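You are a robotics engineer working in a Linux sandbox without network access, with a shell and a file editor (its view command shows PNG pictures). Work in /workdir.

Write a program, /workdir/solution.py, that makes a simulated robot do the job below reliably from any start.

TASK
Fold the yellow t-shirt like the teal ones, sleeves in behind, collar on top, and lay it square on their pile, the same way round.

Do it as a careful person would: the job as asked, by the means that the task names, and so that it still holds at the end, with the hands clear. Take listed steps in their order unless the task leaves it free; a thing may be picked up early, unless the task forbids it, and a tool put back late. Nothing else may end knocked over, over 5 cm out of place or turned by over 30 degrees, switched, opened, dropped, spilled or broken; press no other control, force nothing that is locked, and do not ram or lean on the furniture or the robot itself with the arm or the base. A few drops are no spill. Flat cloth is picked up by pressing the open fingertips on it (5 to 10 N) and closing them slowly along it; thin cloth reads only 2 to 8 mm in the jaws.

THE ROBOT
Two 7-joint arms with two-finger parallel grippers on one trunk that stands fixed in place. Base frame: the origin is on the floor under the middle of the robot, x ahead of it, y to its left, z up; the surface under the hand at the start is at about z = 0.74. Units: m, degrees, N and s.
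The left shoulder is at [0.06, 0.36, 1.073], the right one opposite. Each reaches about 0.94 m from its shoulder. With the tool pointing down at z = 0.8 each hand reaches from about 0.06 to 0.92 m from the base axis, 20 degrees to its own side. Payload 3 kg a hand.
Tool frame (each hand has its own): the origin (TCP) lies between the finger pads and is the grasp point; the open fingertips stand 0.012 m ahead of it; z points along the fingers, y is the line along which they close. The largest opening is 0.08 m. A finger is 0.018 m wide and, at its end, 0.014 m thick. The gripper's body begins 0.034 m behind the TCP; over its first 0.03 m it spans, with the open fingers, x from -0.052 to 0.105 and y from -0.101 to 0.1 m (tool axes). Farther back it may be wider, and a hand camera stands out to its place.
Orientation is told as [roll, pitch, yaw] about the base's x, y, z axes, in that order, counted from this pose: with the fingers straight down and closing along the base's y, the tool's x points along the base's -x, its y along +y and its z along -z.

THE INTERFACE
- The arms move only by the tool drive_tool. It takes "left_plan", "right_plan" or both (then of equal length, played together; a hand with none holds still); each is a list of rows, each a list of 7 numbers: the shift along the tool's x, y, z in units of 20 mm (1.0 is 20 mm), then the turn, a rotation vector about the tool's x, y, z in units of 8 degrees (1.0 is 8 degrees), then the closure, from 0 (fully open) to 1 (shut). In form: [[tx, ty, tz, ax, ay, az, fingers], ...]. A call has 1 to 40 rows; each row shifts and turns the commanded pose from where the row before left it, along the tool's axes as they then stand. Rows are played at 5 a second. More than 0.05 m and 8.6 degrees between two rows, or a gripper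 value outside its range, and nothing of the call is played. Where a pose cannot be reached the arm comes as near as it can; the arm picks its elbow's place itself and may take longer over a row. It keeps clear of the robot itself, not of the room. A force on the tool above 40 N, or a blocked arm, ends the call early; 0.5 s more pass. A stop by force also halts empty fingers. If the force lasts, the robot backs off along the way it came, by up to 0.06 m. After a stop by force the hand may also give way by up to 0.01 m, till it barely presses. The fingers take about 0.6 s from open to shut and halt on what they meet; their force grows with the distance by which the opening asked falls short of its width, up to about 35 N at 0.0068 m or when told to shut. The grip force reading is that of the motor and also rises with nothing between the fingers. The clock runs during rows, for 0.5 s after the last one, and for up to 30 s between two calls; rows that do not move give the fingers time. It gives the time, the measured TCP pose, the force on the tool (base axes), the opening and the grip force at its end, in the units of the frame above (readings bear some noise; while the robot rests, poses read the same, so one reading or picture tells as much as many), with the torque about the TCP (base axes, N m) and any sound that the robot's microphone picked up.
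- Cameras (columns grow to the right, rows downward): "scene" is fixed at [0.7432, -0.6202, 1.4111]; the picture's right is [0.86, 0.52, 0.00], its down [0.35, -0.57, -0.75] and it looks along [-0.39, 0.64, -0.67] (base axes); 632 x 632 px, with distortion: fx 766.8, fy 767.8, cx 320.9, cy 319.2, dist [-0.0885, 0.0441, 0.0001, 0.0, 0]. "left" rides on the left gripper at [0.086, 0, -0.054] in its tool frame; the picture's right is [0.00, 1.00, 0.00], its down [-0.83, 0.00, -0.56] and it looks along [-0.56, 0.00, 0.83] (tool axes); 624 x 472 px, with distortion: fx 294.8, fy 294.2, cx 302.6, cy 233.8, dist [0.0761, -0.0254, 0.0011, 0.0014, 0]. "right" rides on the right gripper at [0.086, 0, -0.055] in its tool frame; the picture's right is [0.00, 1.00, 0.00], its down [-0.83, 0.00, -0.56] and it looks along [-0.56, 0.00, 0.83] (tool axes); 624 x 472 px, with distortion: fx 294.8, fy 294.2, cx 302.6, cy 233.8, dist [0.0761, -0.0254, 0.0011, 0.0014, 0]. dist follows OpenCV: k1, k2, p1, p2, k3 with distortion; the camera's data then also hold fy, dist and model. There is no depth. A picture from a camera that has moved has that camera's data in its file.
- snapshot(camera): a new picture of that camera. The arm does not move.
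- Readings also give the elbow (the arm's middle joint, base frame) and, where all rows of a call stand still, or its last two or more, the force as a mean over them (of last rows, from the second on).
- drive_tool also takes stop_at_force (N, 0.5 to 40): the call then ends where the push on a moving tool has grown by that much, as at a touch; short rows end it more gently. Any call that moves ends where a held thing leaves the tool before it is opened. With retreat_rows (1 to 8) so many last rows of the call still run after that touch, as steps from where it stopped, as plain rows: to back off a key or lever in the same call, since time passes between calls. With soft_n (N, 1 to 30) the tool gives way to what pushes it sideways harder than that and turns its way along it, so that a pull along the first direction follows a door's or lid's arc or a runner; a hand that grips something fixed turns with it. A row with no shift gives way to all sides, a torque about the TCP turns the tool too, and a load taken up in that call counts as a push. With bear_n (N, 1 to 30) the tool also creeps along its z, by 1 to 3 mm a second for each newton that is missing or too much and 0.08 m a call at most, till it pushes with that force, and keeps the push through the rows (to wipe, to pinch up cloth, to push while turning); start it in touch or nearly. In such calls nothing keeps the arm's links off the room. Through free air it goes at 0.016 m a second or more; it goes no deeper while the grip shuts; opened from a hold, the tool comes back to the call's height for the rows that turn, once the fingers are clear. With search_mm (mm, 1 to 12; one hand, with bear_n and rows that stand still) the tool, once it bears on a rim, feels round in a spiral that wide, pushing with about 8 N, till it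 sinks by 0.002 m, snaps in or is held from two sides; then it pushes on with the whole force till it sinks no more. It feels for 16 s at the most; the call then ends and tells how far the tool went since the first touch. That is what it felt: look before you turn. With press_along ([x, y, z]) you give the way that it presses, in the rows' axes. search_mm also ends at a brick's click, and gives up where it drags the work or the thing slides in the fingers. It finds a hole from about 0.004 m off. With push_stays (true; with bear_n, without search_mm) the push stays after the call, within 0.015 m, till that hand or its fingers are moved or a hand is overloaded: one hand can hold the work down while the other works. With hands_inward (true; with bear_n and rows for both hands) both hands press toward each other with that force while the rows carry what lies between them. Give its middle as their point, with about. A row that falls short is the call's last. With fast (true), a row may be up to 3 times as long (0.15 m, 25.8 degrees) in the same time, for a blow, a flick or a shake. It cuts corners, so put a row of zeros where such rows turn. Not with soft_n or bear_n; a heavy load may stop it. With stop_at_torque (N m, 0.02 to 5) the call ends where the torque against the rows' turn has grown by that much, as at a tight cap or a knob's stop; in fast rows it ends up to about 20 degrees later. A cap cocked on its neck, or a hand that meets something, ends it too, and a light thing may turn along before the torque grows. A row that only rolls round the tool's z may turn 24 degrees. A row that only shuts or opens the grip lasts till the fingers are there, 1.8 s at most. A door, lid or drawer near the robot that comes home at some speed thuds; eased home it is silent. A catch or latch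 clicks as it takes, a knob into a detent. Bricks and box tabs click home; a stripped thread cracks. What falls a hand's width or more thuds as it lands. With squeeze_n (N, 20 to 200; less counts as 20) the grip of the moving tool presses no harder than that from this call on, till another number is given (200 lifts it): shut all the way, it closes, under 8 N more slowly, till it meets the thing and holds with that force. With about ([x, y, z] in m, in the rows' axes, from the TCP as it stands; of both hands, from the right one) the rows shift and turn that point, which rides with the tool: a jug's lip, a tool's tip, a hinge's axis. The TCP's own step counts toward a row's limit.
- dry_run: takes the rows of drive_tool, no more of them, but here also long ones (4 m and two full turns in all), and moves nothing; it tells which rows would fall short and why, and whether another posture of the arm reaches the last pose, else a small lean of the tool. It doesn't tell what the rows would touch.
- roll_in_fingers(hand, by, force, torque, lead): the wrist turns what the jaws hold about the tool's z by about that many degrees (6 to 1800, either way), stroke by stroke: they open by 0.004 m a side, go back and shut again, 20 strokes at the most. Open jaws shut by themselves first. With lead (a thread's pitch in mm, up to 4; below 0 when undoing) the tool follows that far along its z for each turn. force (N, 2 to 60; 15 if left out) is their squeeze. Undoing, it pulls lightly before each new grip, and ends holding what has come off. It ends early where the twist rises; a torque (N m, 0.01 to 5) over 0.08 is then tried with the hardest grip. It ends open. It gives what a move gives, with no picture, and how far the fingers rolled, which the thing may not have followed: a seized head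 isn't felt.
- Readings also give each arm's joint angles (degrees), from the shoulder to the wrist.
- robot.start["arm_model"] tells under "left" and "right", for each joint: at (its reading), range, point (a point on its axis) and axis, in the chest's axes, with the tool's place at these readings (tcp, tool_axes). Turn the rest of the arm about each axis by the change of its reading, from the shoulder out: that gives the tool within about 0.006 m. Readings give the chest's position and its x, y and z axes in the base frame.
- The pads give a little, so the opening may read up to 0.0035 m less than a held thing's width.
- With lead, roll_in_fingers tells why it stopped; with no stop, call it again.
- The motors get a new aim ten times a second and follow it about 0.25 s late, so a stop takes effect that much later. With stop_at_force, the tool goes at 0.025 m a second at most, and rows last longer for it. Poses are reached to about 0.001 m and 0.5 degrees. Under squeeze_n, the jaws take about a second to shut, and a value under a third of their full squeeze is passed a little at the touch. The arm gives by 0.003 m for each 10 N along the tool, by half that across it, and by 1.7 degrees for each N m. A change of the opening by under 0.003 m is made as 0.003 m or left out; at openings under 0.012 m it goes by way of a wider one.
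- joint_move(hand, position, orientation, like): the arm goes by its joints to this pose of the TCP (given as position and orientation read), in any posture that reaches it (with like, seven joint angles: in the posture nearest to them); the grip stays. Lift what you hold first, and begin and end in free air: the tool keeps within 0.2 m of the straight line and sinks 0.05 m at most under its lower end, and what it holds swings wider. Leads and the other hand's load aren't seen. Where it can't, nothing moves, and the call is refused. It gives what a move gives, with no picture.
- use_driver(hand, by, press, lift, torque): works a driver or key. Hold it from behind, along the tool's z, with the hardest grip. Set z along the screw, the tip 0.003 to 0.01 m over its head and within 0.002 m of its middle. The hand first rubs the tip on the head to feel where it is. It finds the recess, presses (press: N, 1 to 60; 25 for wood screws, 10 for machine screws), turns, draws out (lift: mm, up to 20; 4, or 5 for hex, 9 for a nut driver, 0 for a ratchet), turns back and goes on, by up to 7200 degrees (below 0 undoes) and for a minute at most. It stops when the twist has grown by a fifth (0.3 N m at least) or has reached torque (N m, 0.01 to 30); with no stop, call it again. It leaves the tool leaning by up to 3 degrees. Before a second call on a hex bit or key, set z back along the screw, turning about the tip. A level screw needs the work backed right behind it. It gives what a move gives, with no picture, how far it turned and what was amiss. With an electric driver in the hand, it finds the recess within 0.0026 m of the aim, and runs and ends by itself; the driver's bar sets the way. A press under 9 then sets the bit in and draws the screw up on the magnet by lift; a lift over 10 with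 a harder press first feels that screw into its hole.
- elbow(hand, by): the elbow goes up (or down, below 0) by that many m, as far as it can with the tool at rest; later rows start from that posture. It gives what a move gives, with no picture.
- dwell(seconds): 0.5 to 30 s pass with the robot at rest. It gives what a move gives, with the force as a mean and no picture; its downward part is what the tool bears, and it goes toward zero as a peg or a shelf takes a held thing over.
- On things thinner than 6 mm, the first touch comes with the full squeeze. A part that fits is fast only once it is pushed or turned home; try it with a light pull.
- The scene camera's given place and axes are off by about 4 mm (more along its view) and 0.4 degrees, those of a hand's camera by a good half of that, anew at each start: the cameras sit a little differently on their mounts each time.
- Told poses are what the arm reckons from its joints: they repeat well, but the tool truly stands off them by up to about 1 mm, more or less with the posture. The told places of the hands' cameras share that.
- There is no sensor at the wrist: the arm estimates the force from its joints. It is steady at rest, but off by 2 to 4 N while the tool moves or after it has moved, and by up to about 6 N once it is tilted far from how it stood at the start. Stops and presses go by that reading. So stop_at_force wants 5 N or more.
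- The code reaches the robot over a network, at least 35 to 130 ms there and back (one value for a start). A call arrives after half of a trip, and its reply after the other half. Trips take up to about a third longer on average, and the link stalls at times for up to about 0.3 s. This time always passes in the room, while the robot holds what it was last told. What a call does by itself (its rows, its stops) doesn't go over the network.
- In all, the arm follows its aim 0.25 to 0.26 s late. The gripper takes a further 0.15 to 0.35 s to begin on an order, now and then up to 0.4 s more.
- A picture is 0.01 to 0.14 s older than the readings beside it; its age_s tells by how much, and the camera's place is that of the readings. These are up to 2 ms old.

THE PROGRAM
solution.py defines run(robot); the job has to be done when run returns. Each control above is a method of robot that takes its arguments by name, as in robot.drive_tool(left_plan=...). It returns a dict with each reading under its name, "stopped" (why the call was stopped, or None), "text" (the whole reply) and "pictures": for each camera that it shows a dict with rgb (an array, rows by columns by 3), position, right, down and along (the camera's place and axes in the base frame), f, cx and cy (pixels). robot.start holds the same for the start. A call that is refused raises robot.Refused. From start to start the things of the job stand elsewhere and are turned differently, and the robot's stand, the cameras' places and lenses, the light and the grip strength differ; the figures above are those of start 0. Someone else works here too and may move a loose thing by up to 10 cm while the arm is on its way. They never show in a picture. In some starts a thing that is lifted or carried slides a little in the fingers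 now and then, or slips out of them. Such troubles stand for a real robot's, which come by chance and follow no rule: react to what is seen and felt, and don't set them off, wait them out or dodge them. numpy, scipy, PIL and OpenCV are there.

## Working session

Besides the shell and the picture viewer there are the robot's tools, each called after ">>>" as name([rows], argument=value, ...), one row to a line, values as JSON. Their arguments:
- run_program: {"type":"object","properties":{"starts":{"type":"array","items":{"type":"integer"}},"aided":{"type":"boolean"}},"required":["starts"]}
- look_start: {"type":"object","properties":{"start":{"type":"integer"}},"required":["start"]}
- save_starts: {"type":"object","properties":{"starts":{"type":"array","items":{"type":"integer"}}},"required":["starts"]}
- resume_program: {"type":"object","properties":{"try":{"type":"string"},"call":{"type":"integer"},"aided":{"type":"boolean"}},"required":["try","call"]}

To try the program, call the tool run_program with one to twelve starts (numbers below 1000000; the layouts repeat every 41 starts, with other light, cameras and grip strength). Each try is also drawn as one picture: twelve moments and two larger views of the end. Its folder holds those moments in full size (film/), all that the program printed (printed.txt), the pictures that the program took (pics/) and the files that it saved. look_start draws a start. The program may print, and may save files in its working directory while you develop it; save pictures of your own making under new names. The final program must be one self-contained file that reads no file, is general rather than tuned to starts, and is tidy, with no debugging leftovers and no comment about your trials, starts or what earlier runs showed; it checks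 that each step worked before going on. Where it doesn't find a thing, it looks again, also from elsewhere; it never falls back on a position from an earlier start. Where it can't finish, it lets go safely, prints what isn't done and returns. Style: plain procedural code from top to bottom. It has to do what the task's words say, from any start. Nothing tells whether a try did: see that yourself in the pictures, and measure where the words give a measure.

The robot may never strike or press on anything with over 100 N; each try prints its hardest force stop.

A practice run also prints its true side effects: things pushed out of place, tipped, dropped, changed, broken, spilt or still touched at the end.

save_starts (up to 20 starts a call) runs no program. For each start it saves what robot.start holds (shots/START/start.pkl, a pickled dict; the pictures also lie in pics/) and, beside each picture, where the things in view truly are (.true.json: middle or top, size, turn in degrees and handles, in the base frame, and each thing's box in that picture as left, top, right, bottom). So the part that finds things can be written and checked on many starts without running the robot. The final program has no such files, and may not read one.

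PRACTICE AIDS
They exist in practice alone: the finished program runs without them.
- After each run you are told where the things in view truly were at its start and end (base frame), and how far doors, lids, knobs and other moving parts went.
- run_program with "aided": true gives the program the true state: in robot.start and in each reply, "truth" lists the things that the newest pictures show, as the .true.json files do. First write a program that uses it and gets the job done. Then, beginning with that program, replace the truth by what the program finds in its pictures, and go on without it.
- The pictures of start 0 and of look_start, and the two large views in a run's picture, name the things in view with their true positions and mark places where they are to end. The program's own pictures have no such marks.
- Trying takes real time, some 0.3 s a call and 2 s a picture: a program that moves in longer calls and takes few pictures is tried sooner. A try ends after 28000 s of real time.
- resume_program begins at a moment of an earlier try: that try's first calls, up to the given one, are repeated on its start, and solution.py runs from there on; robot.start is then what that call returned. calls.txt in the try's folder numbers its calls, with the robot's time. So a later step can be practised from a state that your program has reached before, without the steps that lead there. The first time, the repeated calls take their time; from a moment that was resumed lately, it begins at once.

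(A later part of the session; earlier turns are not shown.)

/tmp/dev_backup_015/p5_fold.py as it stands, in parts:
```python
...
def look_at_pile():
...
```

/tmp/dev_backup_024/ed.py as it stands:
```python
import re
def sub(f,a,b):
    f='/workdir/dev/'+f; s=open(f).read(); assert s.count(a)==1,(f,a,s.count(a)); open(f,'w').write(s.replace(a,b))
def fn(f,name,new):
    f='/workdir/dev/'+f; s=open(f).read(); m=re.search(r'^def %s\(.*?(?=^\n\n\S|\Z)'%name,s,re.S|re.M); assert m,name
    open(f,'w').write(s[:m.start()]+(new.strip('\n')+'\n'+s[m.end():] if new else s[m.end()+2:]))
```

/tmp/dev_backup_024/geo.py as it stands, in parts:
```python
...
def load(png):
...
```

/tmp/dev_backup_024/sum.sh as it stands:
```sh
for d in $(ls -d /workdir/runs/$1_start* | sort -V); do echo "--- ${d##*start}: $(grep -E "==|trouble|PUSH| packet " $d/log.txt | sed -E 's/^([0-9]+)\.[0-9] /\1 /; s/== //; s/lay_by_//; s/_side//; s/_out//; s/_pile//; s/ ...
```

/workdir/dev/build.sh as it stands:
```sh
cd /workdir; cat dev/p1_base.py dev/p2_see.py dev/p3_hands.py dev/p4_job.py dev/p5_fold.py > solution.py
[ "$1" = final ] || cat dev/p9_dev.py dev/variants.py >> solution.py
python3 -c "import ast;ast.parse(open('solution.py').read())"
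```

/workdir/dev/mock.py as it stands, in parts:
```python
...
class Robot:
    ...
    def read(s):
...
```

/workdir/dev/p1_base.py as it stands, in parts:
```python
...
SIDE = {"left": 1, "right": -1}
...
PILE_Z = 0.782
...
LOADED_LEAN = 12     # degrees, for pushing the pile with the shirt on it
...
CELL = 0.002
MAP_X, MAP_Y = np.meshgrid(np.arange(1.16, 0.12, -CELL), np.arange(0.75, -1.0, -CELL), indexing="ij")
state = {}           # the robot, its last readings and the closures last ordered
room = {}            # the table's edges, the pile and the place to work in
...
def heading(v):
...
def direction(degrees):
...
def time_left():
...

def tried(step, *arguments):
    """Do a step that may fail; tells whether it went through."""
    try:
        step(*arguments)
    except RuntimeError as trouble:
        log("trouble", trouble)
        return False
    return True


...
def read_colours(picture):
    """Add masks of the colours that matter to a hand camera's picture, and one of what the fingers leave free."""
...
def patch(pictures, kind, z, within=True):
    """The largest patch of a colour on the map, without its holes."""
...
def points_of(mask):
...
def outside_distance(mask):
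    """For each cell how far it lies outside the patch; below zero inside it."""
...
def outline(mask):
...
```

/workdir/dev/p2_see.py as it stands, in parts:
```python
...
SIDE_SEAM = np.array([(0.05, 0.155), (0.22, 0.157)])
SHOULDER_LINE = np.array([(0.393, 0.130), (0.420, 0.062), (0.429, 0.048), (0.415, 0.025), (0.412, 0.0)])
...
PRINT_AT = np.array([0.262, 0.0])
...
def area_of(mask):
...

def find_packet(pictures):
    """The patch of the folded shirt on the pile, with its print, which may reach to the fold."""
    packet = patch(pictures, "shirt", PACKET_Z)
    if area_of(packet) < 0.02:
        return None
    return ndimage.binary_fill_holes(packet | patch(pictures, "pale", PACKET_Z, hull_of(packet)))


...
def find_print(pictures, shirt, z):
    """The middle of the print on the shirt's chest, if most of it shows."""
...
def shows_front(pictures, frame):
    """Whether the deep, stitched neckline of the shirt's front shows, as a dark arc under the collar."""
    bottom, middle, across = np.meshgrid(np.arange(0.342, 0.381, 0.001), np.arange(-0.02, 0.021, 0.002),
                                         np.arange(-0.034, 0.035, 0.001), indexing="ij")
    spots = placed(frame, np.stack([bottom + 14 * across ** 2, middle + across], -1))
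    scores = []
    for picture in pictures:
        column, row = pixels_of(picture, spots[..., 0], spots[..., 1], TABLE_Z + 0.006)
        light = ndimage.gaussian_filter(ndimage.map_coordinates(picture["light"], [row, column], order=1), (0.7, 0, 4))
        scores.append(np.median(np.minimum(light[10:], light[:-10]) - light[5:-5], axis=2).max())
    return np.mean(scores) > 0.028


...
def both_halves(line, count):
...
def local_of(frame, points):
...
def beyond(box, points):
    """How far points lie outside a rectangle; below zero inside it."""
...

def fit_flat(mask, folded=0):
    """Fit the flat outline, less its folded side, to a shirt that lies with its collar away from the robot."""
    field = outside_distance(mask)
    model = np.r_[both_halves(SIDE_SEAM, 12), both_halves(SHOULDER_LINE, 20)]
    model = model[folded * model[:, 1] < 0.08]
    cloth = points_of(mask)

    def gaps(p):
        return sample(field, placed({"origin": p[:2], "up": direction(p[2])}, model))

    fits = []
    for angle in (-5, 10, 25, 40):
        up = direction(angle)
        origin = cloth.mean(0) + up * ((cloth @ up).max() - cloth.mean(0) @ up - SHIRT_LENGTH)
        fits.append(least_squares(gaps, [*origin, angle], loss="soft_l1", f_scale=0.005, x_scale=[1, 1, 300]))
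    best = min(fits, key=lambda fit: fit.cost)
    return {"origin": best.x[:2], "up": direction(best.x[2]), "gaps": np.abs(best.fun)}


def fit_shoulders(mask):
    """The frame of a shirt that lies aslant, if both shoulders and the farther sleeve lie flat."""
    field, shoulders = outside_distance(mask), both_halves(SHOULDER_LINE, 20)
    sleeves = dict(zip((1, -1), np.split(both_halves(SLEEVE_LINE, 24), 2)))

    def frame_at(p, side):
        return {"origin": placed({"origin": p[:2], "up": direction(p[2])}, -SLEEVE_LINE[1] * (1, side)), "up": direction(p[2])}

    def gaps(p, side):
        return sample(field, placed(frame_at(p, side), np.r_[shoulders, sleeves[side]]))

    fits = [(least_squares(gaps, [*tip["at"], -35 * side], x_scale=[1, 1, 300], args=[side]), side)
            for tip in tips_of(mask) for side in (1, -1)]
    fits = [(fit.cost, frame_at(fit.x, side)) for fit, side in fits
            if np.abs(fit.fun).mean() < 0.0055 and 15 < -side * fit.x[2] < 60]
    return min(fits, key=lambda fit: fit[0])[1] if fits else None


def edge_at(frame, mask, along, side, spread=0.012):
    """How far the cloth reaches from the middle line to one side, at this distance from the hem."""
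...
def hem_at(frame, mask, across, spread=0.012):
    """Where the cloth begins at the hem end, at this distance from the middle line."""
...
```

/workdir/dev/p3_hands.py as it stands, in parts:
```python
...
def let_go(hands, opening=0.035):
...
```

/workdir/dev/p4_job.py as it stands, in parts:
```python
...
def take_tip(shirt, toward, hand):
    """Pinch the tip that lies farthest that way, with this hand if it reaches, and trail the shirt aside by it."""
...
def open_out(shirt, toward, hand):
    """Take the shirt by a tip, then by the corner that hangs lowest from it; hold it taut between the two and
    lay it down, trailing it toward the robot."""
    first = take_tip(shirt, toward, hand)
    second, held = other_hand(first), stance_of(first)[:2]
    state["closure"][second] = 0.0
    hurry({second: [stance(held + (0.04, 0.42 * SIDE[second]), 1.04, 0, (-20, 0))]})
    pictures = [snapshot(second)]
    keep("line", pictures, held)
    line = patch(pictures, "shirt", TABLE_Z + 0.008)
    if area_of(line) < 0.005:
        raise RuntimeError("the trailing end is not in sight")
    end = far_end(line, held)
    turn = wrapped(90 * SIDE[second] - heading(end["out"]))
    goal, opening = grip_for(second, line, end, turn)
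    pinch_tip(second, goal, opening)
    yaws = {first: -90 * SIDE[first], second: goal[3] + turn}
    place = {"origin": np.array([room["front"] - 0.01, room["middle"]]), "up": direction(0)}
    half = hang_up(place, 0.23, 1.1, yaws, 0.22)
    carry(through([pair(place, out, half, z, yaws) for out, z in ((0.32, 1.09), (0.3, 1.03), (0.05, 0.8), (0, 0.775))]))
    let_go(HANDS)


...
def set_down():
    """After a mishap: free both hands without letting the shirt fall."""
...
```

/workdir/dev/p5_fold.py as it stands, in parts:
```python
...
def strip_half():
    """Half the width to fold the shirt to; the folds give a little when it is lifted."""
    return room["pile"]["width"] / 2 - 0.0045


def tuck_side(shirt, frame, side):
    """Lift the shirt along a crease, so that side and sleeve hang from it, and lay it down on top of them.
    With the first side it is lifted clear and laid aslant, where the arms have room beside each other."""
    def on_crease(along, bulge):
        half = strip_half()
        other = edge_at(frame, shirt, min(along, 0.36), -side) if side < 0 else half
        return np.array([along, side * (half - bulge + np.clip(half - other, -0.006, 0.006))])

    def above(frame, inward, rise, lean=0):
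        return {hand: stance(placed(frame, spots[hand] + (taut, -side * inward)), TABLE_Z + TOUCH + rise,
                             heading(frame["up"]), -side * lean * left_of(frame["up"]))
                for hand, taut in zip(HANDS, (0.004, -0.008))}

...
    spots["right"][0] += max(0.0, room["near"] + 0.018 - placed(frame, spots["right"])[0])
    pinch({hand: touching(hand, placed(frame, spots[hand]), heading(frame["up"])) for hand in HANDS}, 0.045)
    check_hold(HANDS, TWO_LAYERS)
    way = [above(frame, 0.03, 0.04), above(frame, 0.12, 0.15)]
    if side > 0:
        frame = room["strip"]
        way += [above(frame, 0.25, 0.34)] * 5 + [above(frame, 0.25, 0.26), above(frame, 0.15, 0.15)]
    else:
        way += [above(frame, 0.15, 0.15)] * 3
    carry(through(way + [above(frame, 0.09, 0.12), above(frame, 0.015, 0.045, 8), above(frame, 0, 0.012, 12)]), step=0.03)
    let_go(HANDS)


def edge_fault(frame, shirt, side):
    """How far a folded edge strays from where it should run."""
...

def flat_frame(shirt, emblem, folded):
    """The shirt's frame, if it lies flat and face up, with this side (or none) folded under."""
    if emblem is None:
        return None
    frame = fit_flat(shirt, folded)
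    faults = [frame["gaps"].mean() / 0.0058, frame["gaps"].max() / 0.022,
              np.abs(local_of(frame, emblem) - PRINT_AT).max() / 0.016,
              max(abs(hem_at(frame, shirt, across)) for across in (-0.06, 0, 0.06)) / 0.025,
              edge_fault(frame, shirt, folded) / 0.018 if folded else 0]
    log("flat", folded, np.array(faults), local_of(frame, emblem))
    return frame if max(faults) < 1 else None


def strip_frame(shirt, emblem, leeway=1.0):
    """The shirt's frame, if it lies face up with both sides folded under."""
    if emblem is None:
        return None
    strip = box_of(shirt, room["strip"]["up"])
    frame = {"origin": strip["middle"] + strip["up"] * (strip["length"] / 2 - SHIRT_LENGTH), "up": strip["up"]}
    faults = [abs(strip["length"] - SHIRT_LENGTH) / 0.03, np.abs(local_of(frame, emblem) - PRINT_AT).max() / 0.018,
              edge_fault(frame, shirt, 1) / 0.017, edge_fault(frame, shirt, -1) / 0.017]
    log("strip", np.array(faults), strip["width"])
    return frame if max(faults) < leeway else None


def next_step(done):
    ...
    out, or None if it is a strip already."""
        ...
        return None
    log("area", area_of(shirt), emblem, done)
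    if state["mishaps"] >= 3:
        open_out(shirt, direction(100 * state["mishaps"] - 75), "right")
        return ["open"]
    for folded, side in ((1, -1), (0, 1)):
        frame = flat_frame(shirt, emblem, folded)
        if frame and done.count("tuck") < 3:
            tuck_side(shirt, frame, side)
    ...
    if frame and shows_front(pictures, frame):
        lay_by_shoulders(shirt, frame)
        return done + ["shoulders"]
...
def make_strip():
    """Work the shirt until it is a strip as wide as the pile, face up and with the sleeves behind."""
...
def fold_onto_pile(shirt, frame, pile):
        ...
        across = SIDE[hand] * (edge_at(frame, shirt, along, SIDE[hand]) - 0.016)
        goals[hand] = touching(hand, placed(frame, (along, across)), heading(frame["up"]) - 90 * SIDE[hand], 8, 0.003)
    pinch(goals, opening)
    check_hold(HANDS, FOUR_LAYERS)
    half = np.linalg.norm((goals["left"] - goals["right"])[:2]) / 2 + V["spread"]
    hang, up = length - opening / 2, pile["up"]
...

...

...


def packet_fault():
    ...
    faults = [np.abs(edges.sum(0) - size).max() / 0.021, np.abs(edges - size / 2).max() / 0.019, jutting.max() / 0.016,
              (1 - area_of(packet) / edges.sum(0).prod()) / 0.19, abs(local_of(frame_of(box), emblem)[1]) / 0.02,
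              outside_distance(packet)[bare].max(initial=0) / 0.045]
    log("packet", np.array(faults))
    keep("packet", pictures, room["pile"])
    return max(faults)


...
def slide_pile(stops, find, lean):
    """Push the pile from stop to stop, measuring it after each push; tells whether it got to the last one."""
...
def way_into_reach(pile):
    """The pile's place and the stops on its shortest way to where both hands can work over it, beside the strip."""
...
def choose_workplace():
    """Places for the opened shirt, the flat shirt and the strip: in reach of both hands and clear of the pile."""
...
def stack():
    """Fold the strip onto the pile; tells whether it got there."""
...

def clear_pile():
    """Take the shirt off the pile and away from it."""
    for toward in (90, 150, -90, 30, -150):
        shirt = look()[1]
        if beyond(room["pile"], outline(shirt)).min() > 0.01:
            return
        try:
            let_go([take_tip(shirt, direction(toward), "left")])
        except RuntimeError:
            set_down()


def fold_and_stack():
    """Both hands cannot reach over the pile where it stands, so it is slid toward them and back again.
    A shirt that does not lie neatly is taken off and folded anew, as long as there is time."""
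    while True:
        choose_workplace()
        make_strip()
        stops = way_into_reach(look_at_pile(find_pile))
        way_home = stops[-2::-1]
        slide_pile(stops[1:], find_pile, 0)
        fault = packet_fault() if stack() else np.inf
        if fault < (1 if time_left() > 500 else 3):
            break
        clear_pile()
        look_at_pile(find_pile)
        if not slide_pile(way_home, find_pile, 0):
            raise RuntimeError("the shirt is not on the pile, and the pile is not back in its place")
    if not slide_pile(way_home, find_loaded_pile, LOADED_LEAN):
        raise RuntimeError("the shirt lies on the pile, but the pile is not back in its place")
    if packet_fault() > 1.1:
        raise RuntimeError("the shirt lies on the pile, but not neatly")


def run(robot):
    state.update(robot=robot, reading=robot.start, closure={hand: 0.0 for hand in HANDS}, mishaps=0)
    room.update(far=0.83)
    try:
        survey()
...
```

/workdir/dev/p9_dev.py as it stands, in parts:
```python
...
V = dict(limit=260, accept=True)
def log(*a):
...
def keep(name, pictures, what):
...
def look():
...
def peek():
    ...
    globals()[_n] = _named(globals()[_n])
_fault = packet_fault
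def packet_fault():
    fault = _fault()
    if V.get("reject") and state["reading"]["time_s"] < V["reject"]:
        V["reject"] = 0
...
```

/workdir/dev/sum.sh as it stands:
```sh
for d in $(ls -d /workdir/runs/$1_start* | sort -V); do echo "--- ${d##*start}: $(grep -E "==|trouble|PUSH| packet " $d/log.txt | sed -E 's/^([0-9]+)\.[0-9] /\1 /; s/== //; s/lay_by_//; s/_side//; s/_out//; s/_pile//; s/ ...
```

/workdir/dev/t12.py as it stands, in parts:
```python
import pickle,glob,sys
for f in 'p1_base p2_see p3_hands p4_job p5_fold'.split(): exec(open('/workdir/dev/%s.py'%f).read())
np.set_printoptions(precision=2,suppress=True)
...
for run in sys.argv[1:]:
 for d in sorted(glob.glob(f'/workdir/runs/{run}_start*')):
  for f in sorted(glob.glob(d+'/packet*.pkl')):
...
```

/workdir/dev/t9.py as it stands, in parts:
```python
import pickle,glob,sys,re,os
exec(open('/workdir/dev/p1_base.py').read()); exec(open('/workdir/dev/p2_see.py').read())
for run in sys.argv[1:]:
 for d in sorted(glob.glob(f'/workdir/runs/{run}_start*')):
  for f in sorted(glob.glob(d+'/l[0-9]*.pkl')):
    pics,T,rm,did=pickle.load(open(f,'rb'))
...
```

```bash
cd /workdir; sh dev/sum.sh 026; python3 dev/t9.py 026 | awk '!/packet/ || !(prev ~ /packet/) {print} {prev=$0}'; python3 dev/packs.py 026 0.001 4
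```

```text
--- 41: 7 open;54 open;106 open;151 shoulders;173 tuck;198 open;245 open;290 open;334 open;381 shoulders;404 tuck;432 tuck;458 push;483 fold_onto;515 packet [0.254 0.343 0.525 0.561 0.457 0.   ];515 push;534 push;552 packet [0.193 0.316 0.562 0.576 0.441 0.   ];
--- 43: 9 open;64 open;114 shoulders;137 tuck;167 tuck;191 push;207 push;231 fold_onto;262 packet [0.888 0.507 0.531 0.62  0.337 0.   ];262 push;278 push;295 push;317 packet [0.728 0.583 0.856 0.808 0.067 0.   ];
--- 44: 9 open;56 open;105 open;162 shoulders;183 tuck;206 tuck;234 push;259 fold_onto;291 packet [0.669 0.862 0.857 0.626 0.378 0.   ];291 push;315 packet [0.339 0.559 0.747 0.511 0.321 0.   ];
--- 45: 7 open;57 open;108 shoulders;129 tuck;156 tuck;186 push;203 fold_onto;230 packet [0.89  0.526 0.637 0.677 0.057 0.   ];230 push;246 packet [0.755 0.619 0.78  0.682 0.068 0.   ];
--- 49: 7 open;52 open;100 open;147 open;193 shoulders;214 open;262 open;312 shoulders;334 open;390 shoulders;410 tuck;437 tuck;463 push;482 fold_onto;511 packet [1.294 0.855 0.793 0.772 0.285 0.   ];511 clear;540 push;559 open;610 open;
--- 50: 7 open;56 open;108 open;164 open;212 open;262 shoulders;282 tuck;315 open;368 shoulders;388 tuck;413 tuck;436 open;495 shoulders;517 tuck;546 tuck;573 push;597 fold_onto;625 packet [0.667 0.775 0.726 0.563 0.713 0.   ];625 push;
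--- 52: 6 open;51 open;104 open;156 shoulders;176 tuck;198 tuck;223 push;243 fold_onto;275 packet [0.753 0.719 0.723 0.8   0.171 0.   ];275 push;296 packet [0.689 0.651 0.687 0.762 0.151 0.   ];
--- 54: 8 open;53 open;105 open;155 shoulders;175 tuck;203 tuck;234 push;250 fold_onto;254 trouble stopped in row 12 (left hand): the arm was blocked (arm near the oth;254 set_down;262 fold_onto;294 packet [0.289 0.396 0.512 0.424 0.356 0.   ];294 push;310 packet [0.285 0.345 0.512 0.415 0.355 0.   ];
--- 55: 7 open;62 open;114 shoulders;135 tuck;163 tuck;189 push;215 fold_onto;247 packet [1.149 0.915 0.588 0.647 0.541 0.   ];247 clear;262 set_down;297 push;325 open;380 open;429 open;481 shoulders;501 open;559 shoulders;584 tuck;609 open;
--- 57: 6 open;51 open;95 open;139 shoulders;159 tuck;180 open;230 shoulders;250 tuck;276 tuck;304 fold_onto;334 packet [0.712 0.559 0.652 0.602 0.11  0.   ];336 packet [0.694 0.559 0.659 0.604 0.105 0.   ];
--- 59: 8 open;64 open;121 open;166 shoulders;188 tuck;213 tuck;238 push;258 fold_onto;287 packet [0.812 0.513 0.635 0.66  0.605 0.   ];287 push;307 packet [0.668 0.418 0.584 0.595 0.55  0.   ];
--- 61: 6 open;49 open;94 shoulders;115 tuck;141 tuck;164 push;189 fold_onto;219 packet [0.498 0.41  0.597 0.644 0.139 0.   ];219 push;242 packet [0.31  0.407 0.611 0.561 0.106 0.   ];
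41 12 w [166, 167, 168, 164, 158] print [263. -11.] neck [412.   7.] top 0.768
    packet L [82, 84, 89, 89] R [78, 85, 86, 86] ends [-103.  111.] neck [104.  -5.]
43 05 w [165, 171, 169, 168, 167] print [264. -10.] neck [418.   6.] top 0.768
    packet L [89, 92, 96, 94] R [77, 92, 98, 98] ends [-100.  115.] neck [110.  -3.]
44 06 w [178, 183, 174, 179, 190] print [266.  -8.] neck [411.  11.] top 0.775
    packet L [90, 103, 108, 101] R [85, 87, 90, 88] ends [-109.  118.] neck [107.  19.]
45 05 w [171, 174, 176, 175, 172] print [268.  -1.] neck [426.  14.] top 0.77
    packet L [86, 96, 98, 85] R [87, 93, 100, 96] ends [-103.  119.] neck [118.  11.]
49 12 w [182, 178, 174, 180, 182] print [265.  -1.] neck [424.  10.] top 0.767
    packet L [88, 100, 109, 108] R [91, 100, 103, 97] ends [-116.  120.] neck [118.  10.]
50 11 w [163, 172, 172, 169, 174] print [264. -19.] neck [418.  -2.] top 0.771
50 15 w [171, 172, 174, 176, 175] print [260. -18.] neck [418.  -5.] top 0.766
    packet L [90, 103, 108, 100] R [91, 92, 92, 89] ends [-113.  121.] neck [113.   7.]
52 06 w [167, 167, 165, 162, 161] print [263.  -8.] neck [417.   3.] top 0.77
    packet L [79, 86, 93, 87] R [81, 97, 104, 100] ends [-106.  113.] neck [108.   0.]
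54 06 w [159, 170, 166, 163, 165] print [268.   7.] neck [428.  10.] top 0.772
    packet L [84, 83, 84, 84] R [88, 93, 94, 95] ends [-109.  118.] neck [121.   1.]
55 05 w [177, 175, 177, 177, 172] print [262. -13.] neck [414.   1.] top 0.771
    packet L [88, 104, 109, 107] R [85, 96, 97, 93] ends [-111.  112.] neck [113.  10.]
57 09 w [183, 179, 176, 168, 167] print [263.  -1.] neck [425.   8.] top 0.771
57 10 w [184, 180, 176, 169, 165] print [263.  -0.] neck [426.   9.] top 0.771
    packet L [84, 90, 96, 96] R [93, 100, 103, 94] ends [-114.  119.] neck [117.   2.]
59 06 w [175, 174, 176, 176, 178] print [259.  -6.] neck [415.  -2.] top 0.764
    packet L [83, 93, 99, 97] R [91, 95, 101, 100] ends [-109.  112.] neck [104.  -9.]
61 05 w [164, 166, 165, 163, 161] print [263.  -3.] neck [422.  16.] top 0.767
    packet L [84, 92, 96, 94] R [84, 92, 94, 94] ends [-107.  119.] neck [116.  15.]
```

View /workdir/dev/o.png

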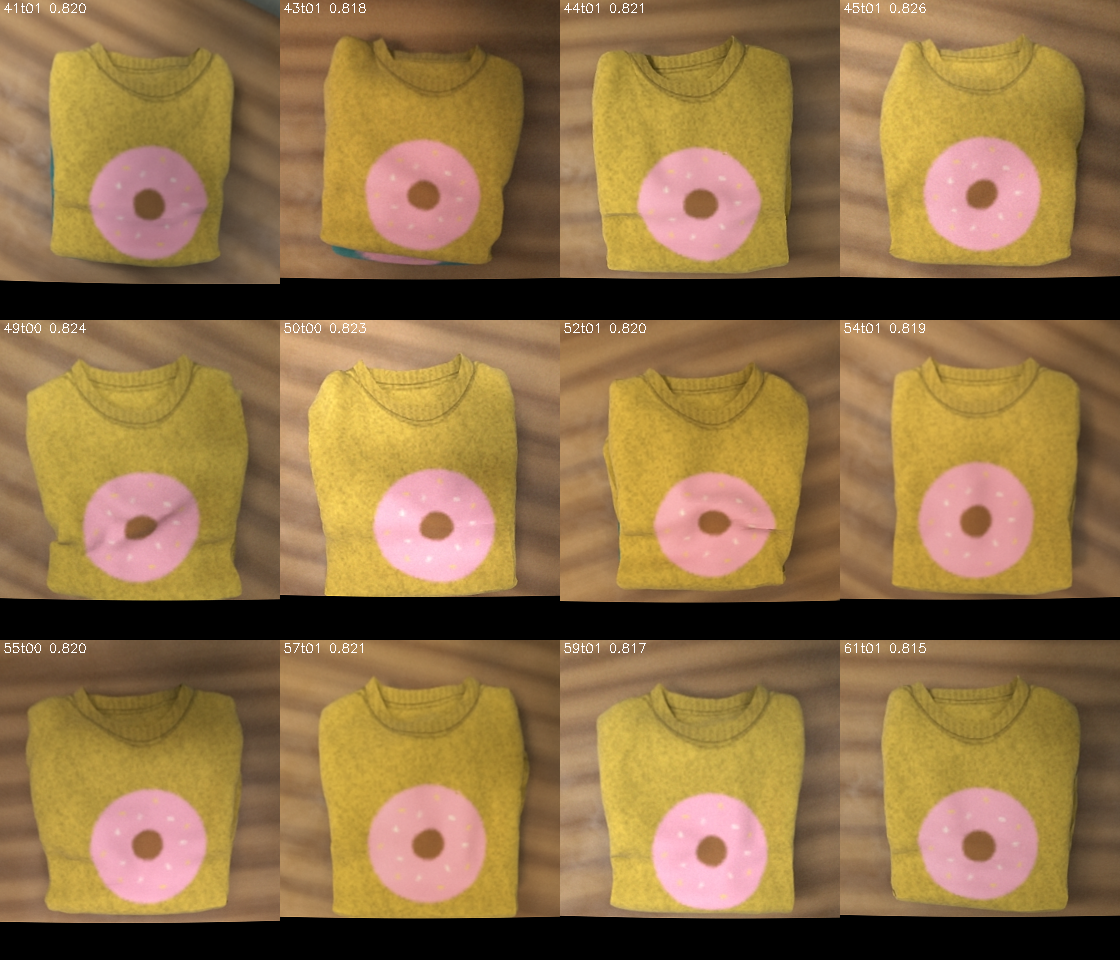

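```bash
cd /workdir; awk '$1>=248 && $1<=267' runs/026_start54/log.txt | cut -c1-260; for s in 41:5 49:5 49:8 50:7 50:10 55:14 55:17 57:5; do echo $s; grep -A4 -E "LOOK ${s#*:} " runs/026_start${s%:*}/log.txt | grep -E "flat|strip" | cut -c1-90; done; python3 dev/pick.py 0.0025 6 026:41:3 026:41:4 026:41:5 026:49:4 026:49:5 026:49:7 026:49:8 026:50:5 026:50:6 026:50:7 026:50:9 026:50:10 026:50:11 026:57:3 026:57:4 026:57:5 026:55:14 026:55:15 026:55:16 026:55:17 026:55:18
```

```text
248.4     7 fast l [0.38 0.5  1.12] [-0. -0.  0.] w79.7 F[-0.  1.  0.] r [ 0.582 -0.344  1.02 ] [ 24. -17.  -7.] w80.0 F[-1. -0.  1.] 
250.8     6 fast l [0.428 0.22  1.17 ] [ 0. -8. -0.] w79.7 F[ 0.  1. -1.] r [ 0.428 -0.119  1.171] [ 0. -8.  0.] w80.0 F[-1.  0.  1.] 
250.8 LOOK 7 (0.772, 0.49)
250.8 strip [0.045 0.403 0.182 0.293] 0.1651
250.8 == fold_onto_pile
254.5     12 fast l [0.448 0.208 0.792] [-50.   5.  -6.] w54.7 F[-0.  2.  1.] r [0.536 0.098 0.79 ] [130.  -6.   6.] w55.0 F[ 0. -0. -1.] stopped in row 12 (left hand): the arm was blocked (arm near the other arm); the commanded pose is now the measured one
254.5 trouble stopped in row 12 (left hand): the arm was blocked (arm near the other arm); the commanded pose is now the measured one
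254.5 == set_down
255.5     1 l [0.446 0.208 0.801] [-50.   5.  -6.] w54.7 F[ 0.  1. -1.] r [0.537 0.098 0.8  ] [130.  -6.   7.] w55.0 F[ 0. -0. -0.] 
256.9     3 l [0.442 0.214 0.851] [-50.   5.  -6.] w54.7 F[ 0.  1. -1.] r [0.542 0.093 0.85 ] [130.  -6.   7.] w55.0 F[0. 0. 0.] 
260.3     10 fast l [0.428 0.22  1.17 ] [-0. -8.  0.] w79.7 F[ 2.  1. -0.] r [ 0.428 -0.119  1.17 ] [ 0. -8. -0.] w80.0 F[-1.  0.  1.] 
262.1 REGAIN right [0.0219, -0.322, 1.3949] [0.0451, -0.3658, 1.399] 1.8 True [29.7, -17.5, 1.4, 121.6, 4.5, 82.8, 30.2] None
262.1 LOOK 8 (0.772, 0.49)
262.1 strip [0.056 0.401 0.195 0.28 ] 0.1651
262.1 == fold_onto_pile
266.4     12 fast l [0.447 0.203 0.765] [-50.   6.  -7.] w54.7 F[1. 1. 0.] r [0.533 0.1   0.764] [130.  -6.   7.] w55.0 F[-0. -0.  0.] 
41:5
198.9 strip [0.202 1.197 2.126 5.266] 0.2269
198.9 flat 1 [0.676 0.553 0.707 0.318 1.108] [ 0.266 -0.011]
198.9 flat 0 [3.039 4.042 3.471 2.328 0.   ] [0.266 0.056]
49:5
49:8
50:7
315.5 strip [0.197 1.23  1.734 4.994] 0.2257
315.5 flat 1 [0.597 0.401 0.804 0.422 1.141] [ 0.268 -0.013]
315.5 flat 0 [3.145 3.795 4.11  2.216 0.   ] [0.261 0.066]
50:10
413.6 strip [0.121 1.567 2.34  4.199] 0.2439
413.6 flat 1 [0.43  0.46  0.593 0.414 0.388] [ 0.259 -0.009]
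55:14
55:17
609.8 strip [0.023 1.058 2.426 4.655] 0.242
609.8 flat 1 [0.562 0.629 1.066 0.062 0.375] [ 0.268 -0.017]
609.8 flat 0 [2.982 3.355 3.387 0.991 0.   ] [0.269 0.054]
57:5
180.6 strip [0.175 1.5   1.902 4.8  ] 0.2253
180.6 flat 1 [0.383 0.247 0.676 0.48  1.001] [ 0.261 -0.011]
180.6 flat 0 [3.249 3.723 2.998 0.938 0.   ] [0.261 0.048]Traceback (most recent call last):
  File "/workdir/dev/pick.py", line 7, in <module>
    pics,T,rm,did=pickle.load(open('/workdir/runs/%03d_start%s/l%02d.pkl'%(int(r),s,int(l)),'rb'))
                              ~~~~^^^^^^^^^^^^^^^^^^^^^^^^^^^^^^^^^^^^^^^^^^^^^^^^^^^^^^^^^^^^^^^
FileNotFoundError: [Errno 2] No such file or directory: '/workdir/runs/026_start55/l18.pkl'
```

View /workdir/dev/o.png

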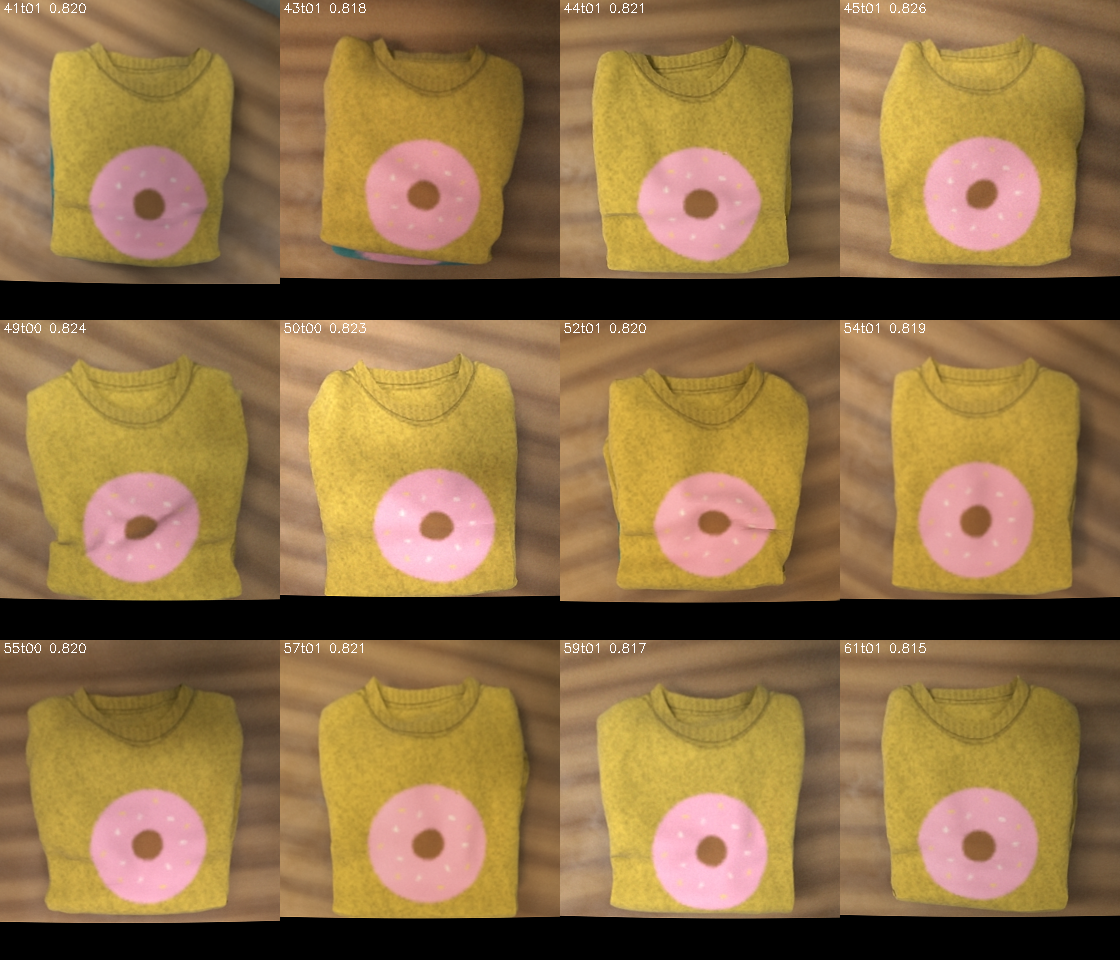

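```bash
cd /workdir; python3 dev/pick.py 0.0027 7 026:41:3 026:41:4 026:41:5 026:49:4 026:49:5 026:49:7 026:49:8 026:50:5 026:50:6 026:50:7 026:50:9 026:50:10 026:50:11 026:57:3 026:57:4 026:57:5 026:55:13 026:55:14 026:55:15 026:55:16 026:55:17
```

```text
(no output)
```

View /workdir/dev/o.png

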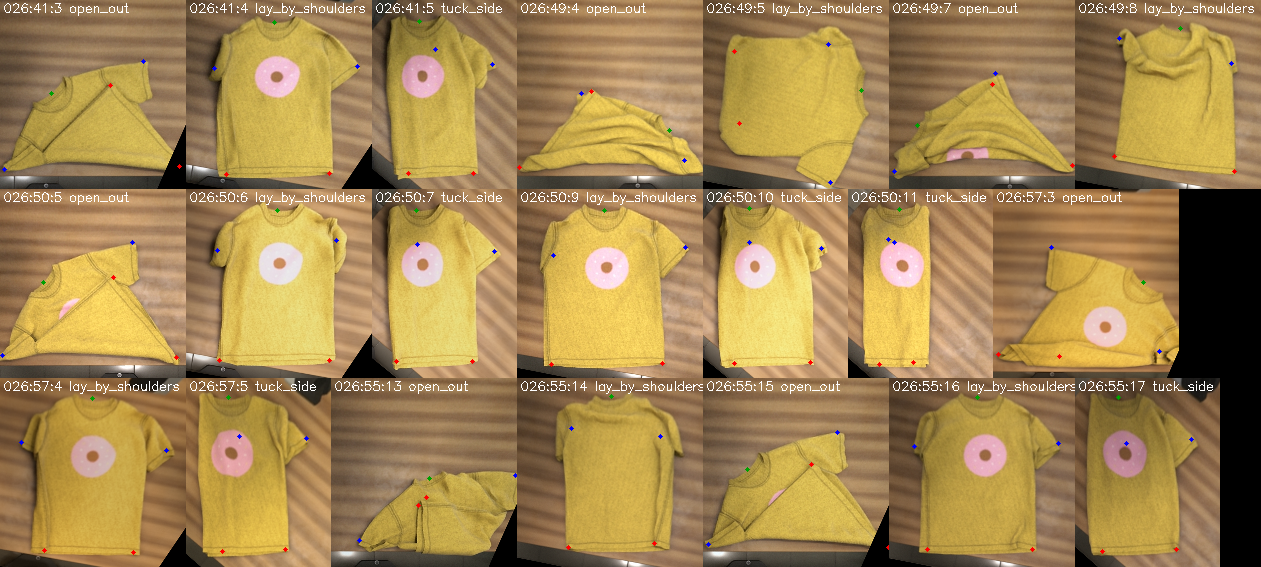

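```bash
cd /workdir; cat > /tmp/e.py <<'EOF'
exec(open('/workdir/dev/ed.py').read())
sub('p2_see.py','''def fit_flat(mask, folded=0):
    """Fit the flat outline, less its folded side, to a shirt that lies with its collar away from the robot."""
    field = outside_distance(mask)
    model = np.r_[both_halves(SIDE_SEAM, 12), both_halves(SHOULDER_LINE, 20)]
    model = model[folded * model[:, 1] < 0.08]
    cloth = points_of(mask)
''','''def fit_flat(mask, crease=None):
    """Fit the flat outline to a shirt that lies with its collar away from the robot. Its left side may be
    folded under, at this distance from the middle line."""
    field, cloth = outside_distance(mask), points_of(mask)
    model = np.r_[both_halves(SIDE_SEAM, 12), both_halves(SHOULDER_LINE, 20)]
    if crease:
        model = np.r_[model[(model[:, 0] > 0.3) & (model[:, 1] < 0.07)], np.linspace((0.04, crease), (0.3, crease), 16)]
''')
EOF
python3 /tmp/e.py; cat > dev/t10.py <<'EOF'
import pickle,glob,sys,re,os
exec(open('/workdir/dev/p1_base.py').read()); exec(open('/workdir/dev/p2_see.py').read())
mm=lambda v:np.round(1000*np.array(v)).astype(int)
for run in sys.argv[1:]:
 for d in sorted(glob.glob(f'/workdir/runs/{run}_start*')):
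  fs=sorted(glob.glob(d+'/l[0-9]*.pkl')); D=[pickle.load(open(f,'rb')) for f in fs]
  for i in range(len(D)-1):
    if [x[3] for x in D[i:i+2]]!=['lay_by_shoulders','tuck_side']: continue
    pics,T,rm,did=D[i+1]; pics=[read_colours(q) for q in pics]; sh=patch(pics,'shirt',.746); e=find_print(pics,sh,.755)
    fr=fit_flat(sh,rm['pile']['width']/2-.0045)
    print(d.split('start')[-1],'gap %.1f'%(1000*fr['gaps'].mean()),mm(fr['gaps'].max()),'up',round(heading(fr['up'])),'p',mm(local_of(fr,e)),'n',T and mm(local_of(fr,np.array(T['neck'][:2]))[1]),mm([edge_at(fr,sh,a,1) for a in (.04,.12,.2,.28,.36)]),mm([edge_at(fr,sh,a,-1) for a in (.04,.12,.2)]),D[i+2][3][:4] if i+2<len(D) else '')
EOF
python3 dev/t10.py 024 026
cat > dev/t13.py <<'EOF'
import pickle,glob,sys,re,os
exec(open('/workdir/dev/p1_base.py').read()); exec(open('/workdir/dev/p2_see.py').read().replace('return np.mean(scores) > 0.028','return np.mean(scores)').replace('(fit.cost, frame_at(fit.x, side))','(fit.cost, dict(frame_at(fit.x, side),g=np.abs(fit.fun)))'))
R=[]
for run in sys.argv[1:]:
 for d in sorted(glob.glob(f'/workdir/runs/{run}_start*')):
  fs=sorted(glob.glob(d+'/l[0-9]*.pkl')); D=[pickle.load(open(f,'rb')) for f in fs]
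  for i in range(len(D)-2):
    if [x[3] for x in D[i:i+2]]!=['open_out','lay_by_shoulders']: continue
    pics,T,rm,did=D[i]; pics=[read_colours(q) for q in pics]; sh=patch(pics,'shirt',.746); fr=fit_shoulders(sh)
    R.append((round(1000*fr['g'].mean(),1),round(1000*fr['g'].max()),round(1000*shows_front(pics,fr)),round(1000*area_of(sh)),D[i+2][3][0]))
print(' | '.join(' '.join(map(str,r)) for r in sorted(R)))
EOF
python3 dev/t13.py 024 025 026
```

```text
1 gap 2.2 12 up 40 p [257 -13] n 2 [84 85 84 83 76] [172 165 156] tuck
10 gap 1.8 8 up 43 p [255  -9] n -2 [77 84 83 82 76] [157 158 161] tuck
12 gap 2.1 7 up 41 p [261  -4] n -2 [85 86 85 90 81] [140 140 144] open
12 gap 2.9 7 up 41 p [254   1] n -3 [83 83 86 85 85] [146 150 154] tuck
15 gap 2.8 16 up 42 p [261 -14] n -8 [78 85 82 82 81] [168 166 159] tuck
17 gap 2.8 7 up 39 p [263  -3] n 2 [88 86 83 88 89] [171 165 166] set_
26 gap 4.7 12 up 42 p [258  -1] n -3 [80 84 86 84 80] [154 158 157] tuck
27 gap 1.7 6 up 41 p [257   1] n 0 [81 85 87 84 83] [150 153 157] tuck
28 gap 4.4 14 up 41 p [261 -14] n -3 [82 88 86 86 82] [167 161 160] tuck
28 gap 1.2 5 up 41 p [258  -5] n -4 [80 85 84 86 87] [160 159 159] tuck
39 gap 0.9 3 up 40 p [255  -2] n -1 [80 84 85 84 82] [161 161 162] tuck
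7 gap 1.1 4 up 41 p [253  -9] n 0 [83 85 84 83 81] [164 164 163] tuck
41 gap 4.7 16 up 43 p [264  -8] n -12 [78 80 85 85 80] [147 147 146] open
41 gap 2.0 5 up 42 p [258  -8] n 0 [78 84 84 83 84] [156 153 149] tuck
43 gap 1.5 4 up 42 p [255  -6] n 1 [80 84 81 82 80] [156 155 156] tuck
44 gap 3.3 10 up 39 p [262  -3] n 6 [89 86 83 83 81] [158 159 162] tuck
45 gap 2.0 8 up 42 p [256  -4] n 2 [79 83 85 82 76] [147 151 154] tuck
49 gap 2.2 7 up 40 p [258  -1] n 2 [88 85 82 83 85] [158 157 157] tuck
50 gap 2.7 10 up 42 p [265  -5] n 0 [82 86 87 86 85] [143 141 140] open
50 gap 2.3 9 up 40 p [257  -9] n 1 [82 85 87 82 83] [162 160 157] tuck
50 gap 1.5 6 up 41 p [251 -12] n -5 [84 85 88 86 78] [165 164 163] tuck
52 gap 1.6 6 up 40 p [261  -4] n -1 [82 84 81 80 81] [156 156 153] tuck
54 gap 1.5 5 up 41 p [253   8] n 2 [82 85 83 80 77] [152 150 147] tuck
55 gap 2.4 8 up 43 p [259  -6] n -5 [85 84 86 85 77] [146 150 154] tuck
55 gap 2.8 12 up 41 p [265 -18] n -1 [80 83 86 82 76] [160 161 154] 
57 gap 1.6 5 up 43 p [260  -3] n 0 [84 83 89 84 76] [141 141 142] open
57 gap 2.5 6 up 43 p [253   0] n -1 [82 84 86 82 79] [154 157 161] tuck
59 gap 1.5 4 up 41 p [249  -5] n -4 [85 85 85 83 78] [166 166 167] tuck
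61 gap 1.4 4 up 42 p [254  -2] n 6 [85 83 82 80 76] [152 151 151] tuck
1.6 6 56 91 t | 1.7 6 74 88 t | 1.8 6 62 101 t | 1.9 8 67 90 t | 1.9 8 73 87 t | 2.0 5 70 86 t | 2.0 7 63 81 t | 2.1 6 54 101 t | 2.1 6 61 87 t | 2.1 7 63 103 t | 2.1 7 68 94 t | 2.2 7 66 82 t | 2.2 8 64 91 t | 2.3 5 61 98 t | 2.3 7 61 62 o | 2.3 8 63 102 t | 2.3 8 78 92 t | 2.4 6 65 93 t | 2.4 7 54 80 o | 2.4 7 62 84 t | 2.4 7 62 84 t | 2.4 8 54 94 t | 2.4 9 76 86 t | 2.5 7 64 89 t | 2.6 6 75 97 t | 2.6 7 54 87 t | 2.6 8 82 92 t | 2.7 6 77 103 t | 2.7 7 72 93 t | 2.7 8 66 88 t | 2.7 8 69 86 t | 2.7 9 61 106 l | 2.7 9 71 85 o | 2.7 10 59 107 t | 2.7 11 96 73 l | 2.8 8 61 95 t | 2.8 8 79 108 t | 2.9 5 74 102 t | 2.9 7 63 83 t | 2.9 9 61 101 t | 2.9 9 67 88 t | 2.9 13 63 91 t | 2.9 13 64 89 t | 3.0 9 62 96 t | 3.2 10 103 87 o | 3.3 10 64 94 t | 3.4 12 64 82 s | 3.6 11 44 88 t | 4.4 12 33 68 o | 4.4 14 56 63 o | 4.4 20 37 59 o
```

```bash
cd /workdir; cat > /tmp/e.py <<'EOF'
exec(open('/workdir/dev/ed.py').read())
sub('p5_fold.py','/ 2 - 0.0045','/ 2 - 0.006')
sub('p5_fold.py','''    def on_crease(along, bulge):
        half = strip_half()
        other = edge_at(frame, shirt, min(along, 0.36), -side) if side < 0 else half
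        return np.array([along, side * (half - bulge + np.clip(half - other, -0.006, 0.006))])

''','')
sub('p5_fold.py','''    hem = hem_at(frame, shirt, side * strip_half())
    spots = {"left": on_crease(0.385 - 0.005 * state["mishaps"], 0.004),
             "right": on_crease(hem + 0.028 + 0.008 * state["mishaps"], 0.011)}
''','''    # The fold bulges out beyond the line between the fingers, most at the hem.
    hem, inset = hem_at(frame, shirt, side * strip_half()), 0.006 * state["mishaps"]
    spots = {"left": np.array([0.385 - inset, side * (strip_half() - 0.003)]),
             "right": np.array([hem + 0.028 + inset, side * (strip_half() - 0.011)])}
''')
fn('p5_fold.py','flat_frame','''
def flat_frame(shirt, emblem, half_done):
    """The shirt's frame, if it lies flat and face up, with its left side folded under or else with neither."""
    if emblem is None:
        return None
    frame = fit_flat(shirt, strip_half() if half_done else None)
    faults = [frame["gaps"].mean() / 0.0058, frame["gaps"].max() / 0.022,
              np.abs(local_of(frame, emblem) - PRINT_AT).max() / 0.02,
              max(abs(hem_at(frame, shirt, across)) for across in (-0.06, 0, 0.06)) / 0.025,
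              max(abs(edge_at(frame, shirt, along, -1) - across) for along, across in SIDE_SEAM) / 0.025,
              edge_fault(frame, shirt, 1) / 0.016 if half_done else 0]
    return frame if max(faults) < 1 else None
''')
sub('p5_fold.py','''    for folded, side in ((1, -1), (0, 1)):
        frame = flat_frame(shirt, emblem, folded)
''','''    for side in (-1, 1):
        frame = flat_frame(shirt, emblem, half_done=side < 0)
''')
sub('p5_fold.py','PRINT_AT).max() / 0.018,','PRINT_AT).max() / 0.023,')
sub('p5_fold.py','emblem)[1]) / 0.02,','emblem)[1]) / 0.023,')
sub('p5_fold.py','''    log("strip", np.array(faults), strip["width"])
''','')
sub('p5_fold.py','''    log("area", area_of(shirt), emblem, done)
''','''    if pile_has_moved(pictures):
        tried(choose_workplace)
        pictures, shirt = look()
''')
sub('p5_fold.py','''            log("trouble", trouble)
''','''            report(trouble)
''')
sub('p5_fold.py','''    peek()
''','')
sub('p4_job.py','''    peek()
''','')
sub('p4_job.py','''    keep("line", pictures, held)
''','')
sub('p5_fold.py','''    log("packet", np.array(faults))
    keep("packet", pictures, room["pile"])
''','')
sub('p5_fold.py','+ V["spread"]','+ 0.004     # a taut crease leaves no wrinkles')
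sub('p5_fold.py','90 * SIDE[hand], 8, 0.003)','90 * SIDE[hand], 11, 0.003)')
sub('p1_base.py','''        log("trouble", trouble)
''','''        report(trouble)
''')
sub('p1_base.py','''def tried(step''','''def report(trouble):
    print("A step failed at %.0f s: %s" % (state["reading"]["time_s"], trouble))


def tried(step''')
sub('p2_see.py','< 0.0055 and 15','< 0.004 and 15')
sub('p2_see.py','''[1] if fits else None''','''[1] if fits and area_of(mask) > 0.07 else None''')
sub('p2_see.py','> 0.028','> 0.036')
sub('p2_see.py','''def find_packet(''','''def pile_has_moved(pictures):
    """Whether teal cloth shows on the table beside the place where the pile was last seen."""
    teal = patch(pictures, "teal", PILE_Z - 0.01, (MAP_X > room["near"]) & (MAP_X < room["far"]))
    return np.sum(beyond(room["pile"], points_of(teal)) > 0.025) * CELL ** 2 > 0.002


def find_packet(''')
fn('p5_fold.py','clear_pile','''
def clear_pile():
    """Take the shirt off the pile and away from it."""
    for toward in (90, 150, -90, 30, -150, 120, -30, 180):
        shirt = look()[1]
        if beyond(room["pile"], outline(shirt)).min() > 0.01:
            return
        try:
            let_go([take_tip(shirt, direction(toward), "left")])
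        except RuntimeError as trouble:
            report(trouble)
            set_down()
''')
fn('p5_fold.py','fold_and_stack','''
def fold_and_stack():
    """Where both hands cannot reach over the pile, it is slid toward them and back again.
    A shirt that does not lie neatly is taken off and folded anew, as long as there is time."""
    while True:
        choose_workplace()
        make_strip()
        stops = way_into_reach(look_at_pile(find_pile))
        way_home, last_round = stops[-2::-1], time_left() < 500
        if slide_pile(stops[1:], find_pile, 0) and stack() and (packet_fault() < 1 or last_round):
            if not slide_pile(way_home, find_loaded_pile, LOADED_LEAN):
                raise RuntimeError("the shirt lies on the pile, but the pile is not back in its place")
            if packet_fault() < 1.15:
                return
            if last_round:
                raise RuntimeError("the shirt lies on the pile, but not neatly")
            way_home = stops[:1]
        report("the shirt did not come to lie neatly on the pile")
        clear_pile()
        look_at_pile(find_pile)
        if not slide_pile(way_home, find_pile, 0):
            raise RuntimeError("the shirt is not on the pile, and the pile is not back in its place")
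''')
sub('p5_fold.py','''    room.update(far=0.83)
''','''    room.update(far=0.83, under=((0, 0), 0))     # until the table has been seen, the hands keep well back
''')
sub('p9_dev.py','''_fault = packet_fault
def packet_fault():
    fault = _fault()
''','''_fault, _view = packet_fault, view_pile
def view_pile(*a):
    state["view"] = _view(*a)
    return state["view"]
def report(trouble):
    log("trouble", trouble)
def packet_fault():
    fault = _fault()
    log("packet", fault); keep("packet", state["view"], room["pile"])
''')
EOF
python3 /tmp/e.py; grep -nE "log\(|keep\(|peek|V\[" dev/p[1-5]_*.py; sh dev/build.sh; python3 dev/mock.py 12 006_start11/{survey,l0} 016_start28/l01 024_start30/{l03,l06} 022_start17/{l02,l03,l04,l05} | grep -E "==|trouble|packet|END|LIMIT|done|Error" | cut -c1-150 | head -14
cat > /tmp/t.py <<'EOF'
import pickle,glob,sys
for f in 'p1_base p2_see p3_hands p4_job p5_fold'.split(): exec(open('/workdir/dev/%s.py'%f).read())
from collections import Counter
C=Counter()
for d in sorted(glob.glob('/workdir/runs/02[56]_start*')):
  for f in sorted(glob.glob(d+'/l[0-9]*.pkl'))[:18]:
    pics,T,rm,did=pickle.load(open(f,'rb')); room.update(rm); pics=[read_colours(q) for q in pics]; sh=patch(pics,'shirt',.746); e=find_print(pics,sh,.748)
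    C[(did,'strip' if strip_frame(sh,e) else 'half' if flat_frame(sh,e,True) else 'flat' if flat_frame(sh,e,False) else '-',bool(pile_has_moved(pics)))]+=1
for k in sorted(C): print(k,C[k])
EOF
python3 /tmp/t.py; ls runs/026_start61 runs/026_start61/pics | tr '\n' ' '; cat runs/026_start61/pics/$(ls runs/026_start61/pics | grep json | grep -v true| tail -1); tail -5 runs/026_start61/calls.txt | cut -c1-250
```

```text
dev/p1_base.py:264:    logs = np.log(cv2.GaussianBlur(picture["rgb"].astype("f"), (0, 0), 0.7) + 4)
LIMIT
4.9 == open_out
43.0 == open_out
81.7 == open_out
119.7 == push_pile
129.7 == push_pile
139.7 == push_pile
149.7 == push_pile
159.7 trouble the shirt did not come to lie neatly on the pile
159.7 == clear_pile
167.6 == push_pile
177.6 == push_pile
187.6 == push_pile
197.6 == push_pile
('', '-', False) 24
('clear_pile', '-', False) 12
('lay_by_shoulders', '-', False) 8
('lay_by_shoulders', 'flat', False) 29
('open_out', '-', False) 98
('push_pile', '-', False) 4
('push_pile', 'strip', False) 21
('set_down', '-', False) 17
('set_down', 'strip', False) 1
('tuck_side', '-', False) 2
('tuck_side', 'half', False) 27
('tuck_side', 'strip', False) 26
runs/026_start61: calls.txt film film.png l00.pkl l01.pkl l02.pkl l03.pkl l04.pkl l05.pkl l06.pkl line00.pkl line01.pkl log.txt packet00.pkl packet01.pkl pics printed.txt solution.py  runs/026_start61/pics: 000_left.json 000_left.png 000_right.json 000_right.png 000_scene.json 000_scene.png 003_left.json 003_left.png 004_right.json 004_right.png 007_right.json 007_right.png 011_left.json 011_left.png 012_right.json 012_right.png 026_left.json 026_left.png 046_left.json 046_left.png 047_right.json 047_right.png 062_left.json 062_left.png 081_left.json 081_left.png 082_right.json 082_right.png 092_scene.json 092_scene.png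 099_left.json 099_left.png 100_right.json 100_right.png 111_left.json 111_left.png 112_right.json 112_right.png 123_left.json 123_left.png 124_right.json 124_right.png 128_right.json 128_right.png 141_right.json 141_right.png 144_left.json 144_left.png 145_right.json 145_right.png 153_scene.json 153_scene.png 159_right.json 159_right.png 172_right.json 172_right.png 175_right.json 175_right.png {"position": [0.5869, -0.5617, 1.0973], "right": [0.0054, 1.0, -0.0007], "down": [0.9598, -0.005, 0.2808], "along": [0.2808, -0.0023, -0.9598], "f": 294.8, "cx": 302.6, "cy": 233.8, "fy": 294.2, "dist": [0.0761, -0.0254, 0.0011, 0.0014, 0], "model": "radial", "age_s": 0.083}147 241.4 s dry_run
148 242.6 s drive_tool
149 242.6 s snapshot
150 243.1 s dry_run
151 244.8 s drive_tool
```

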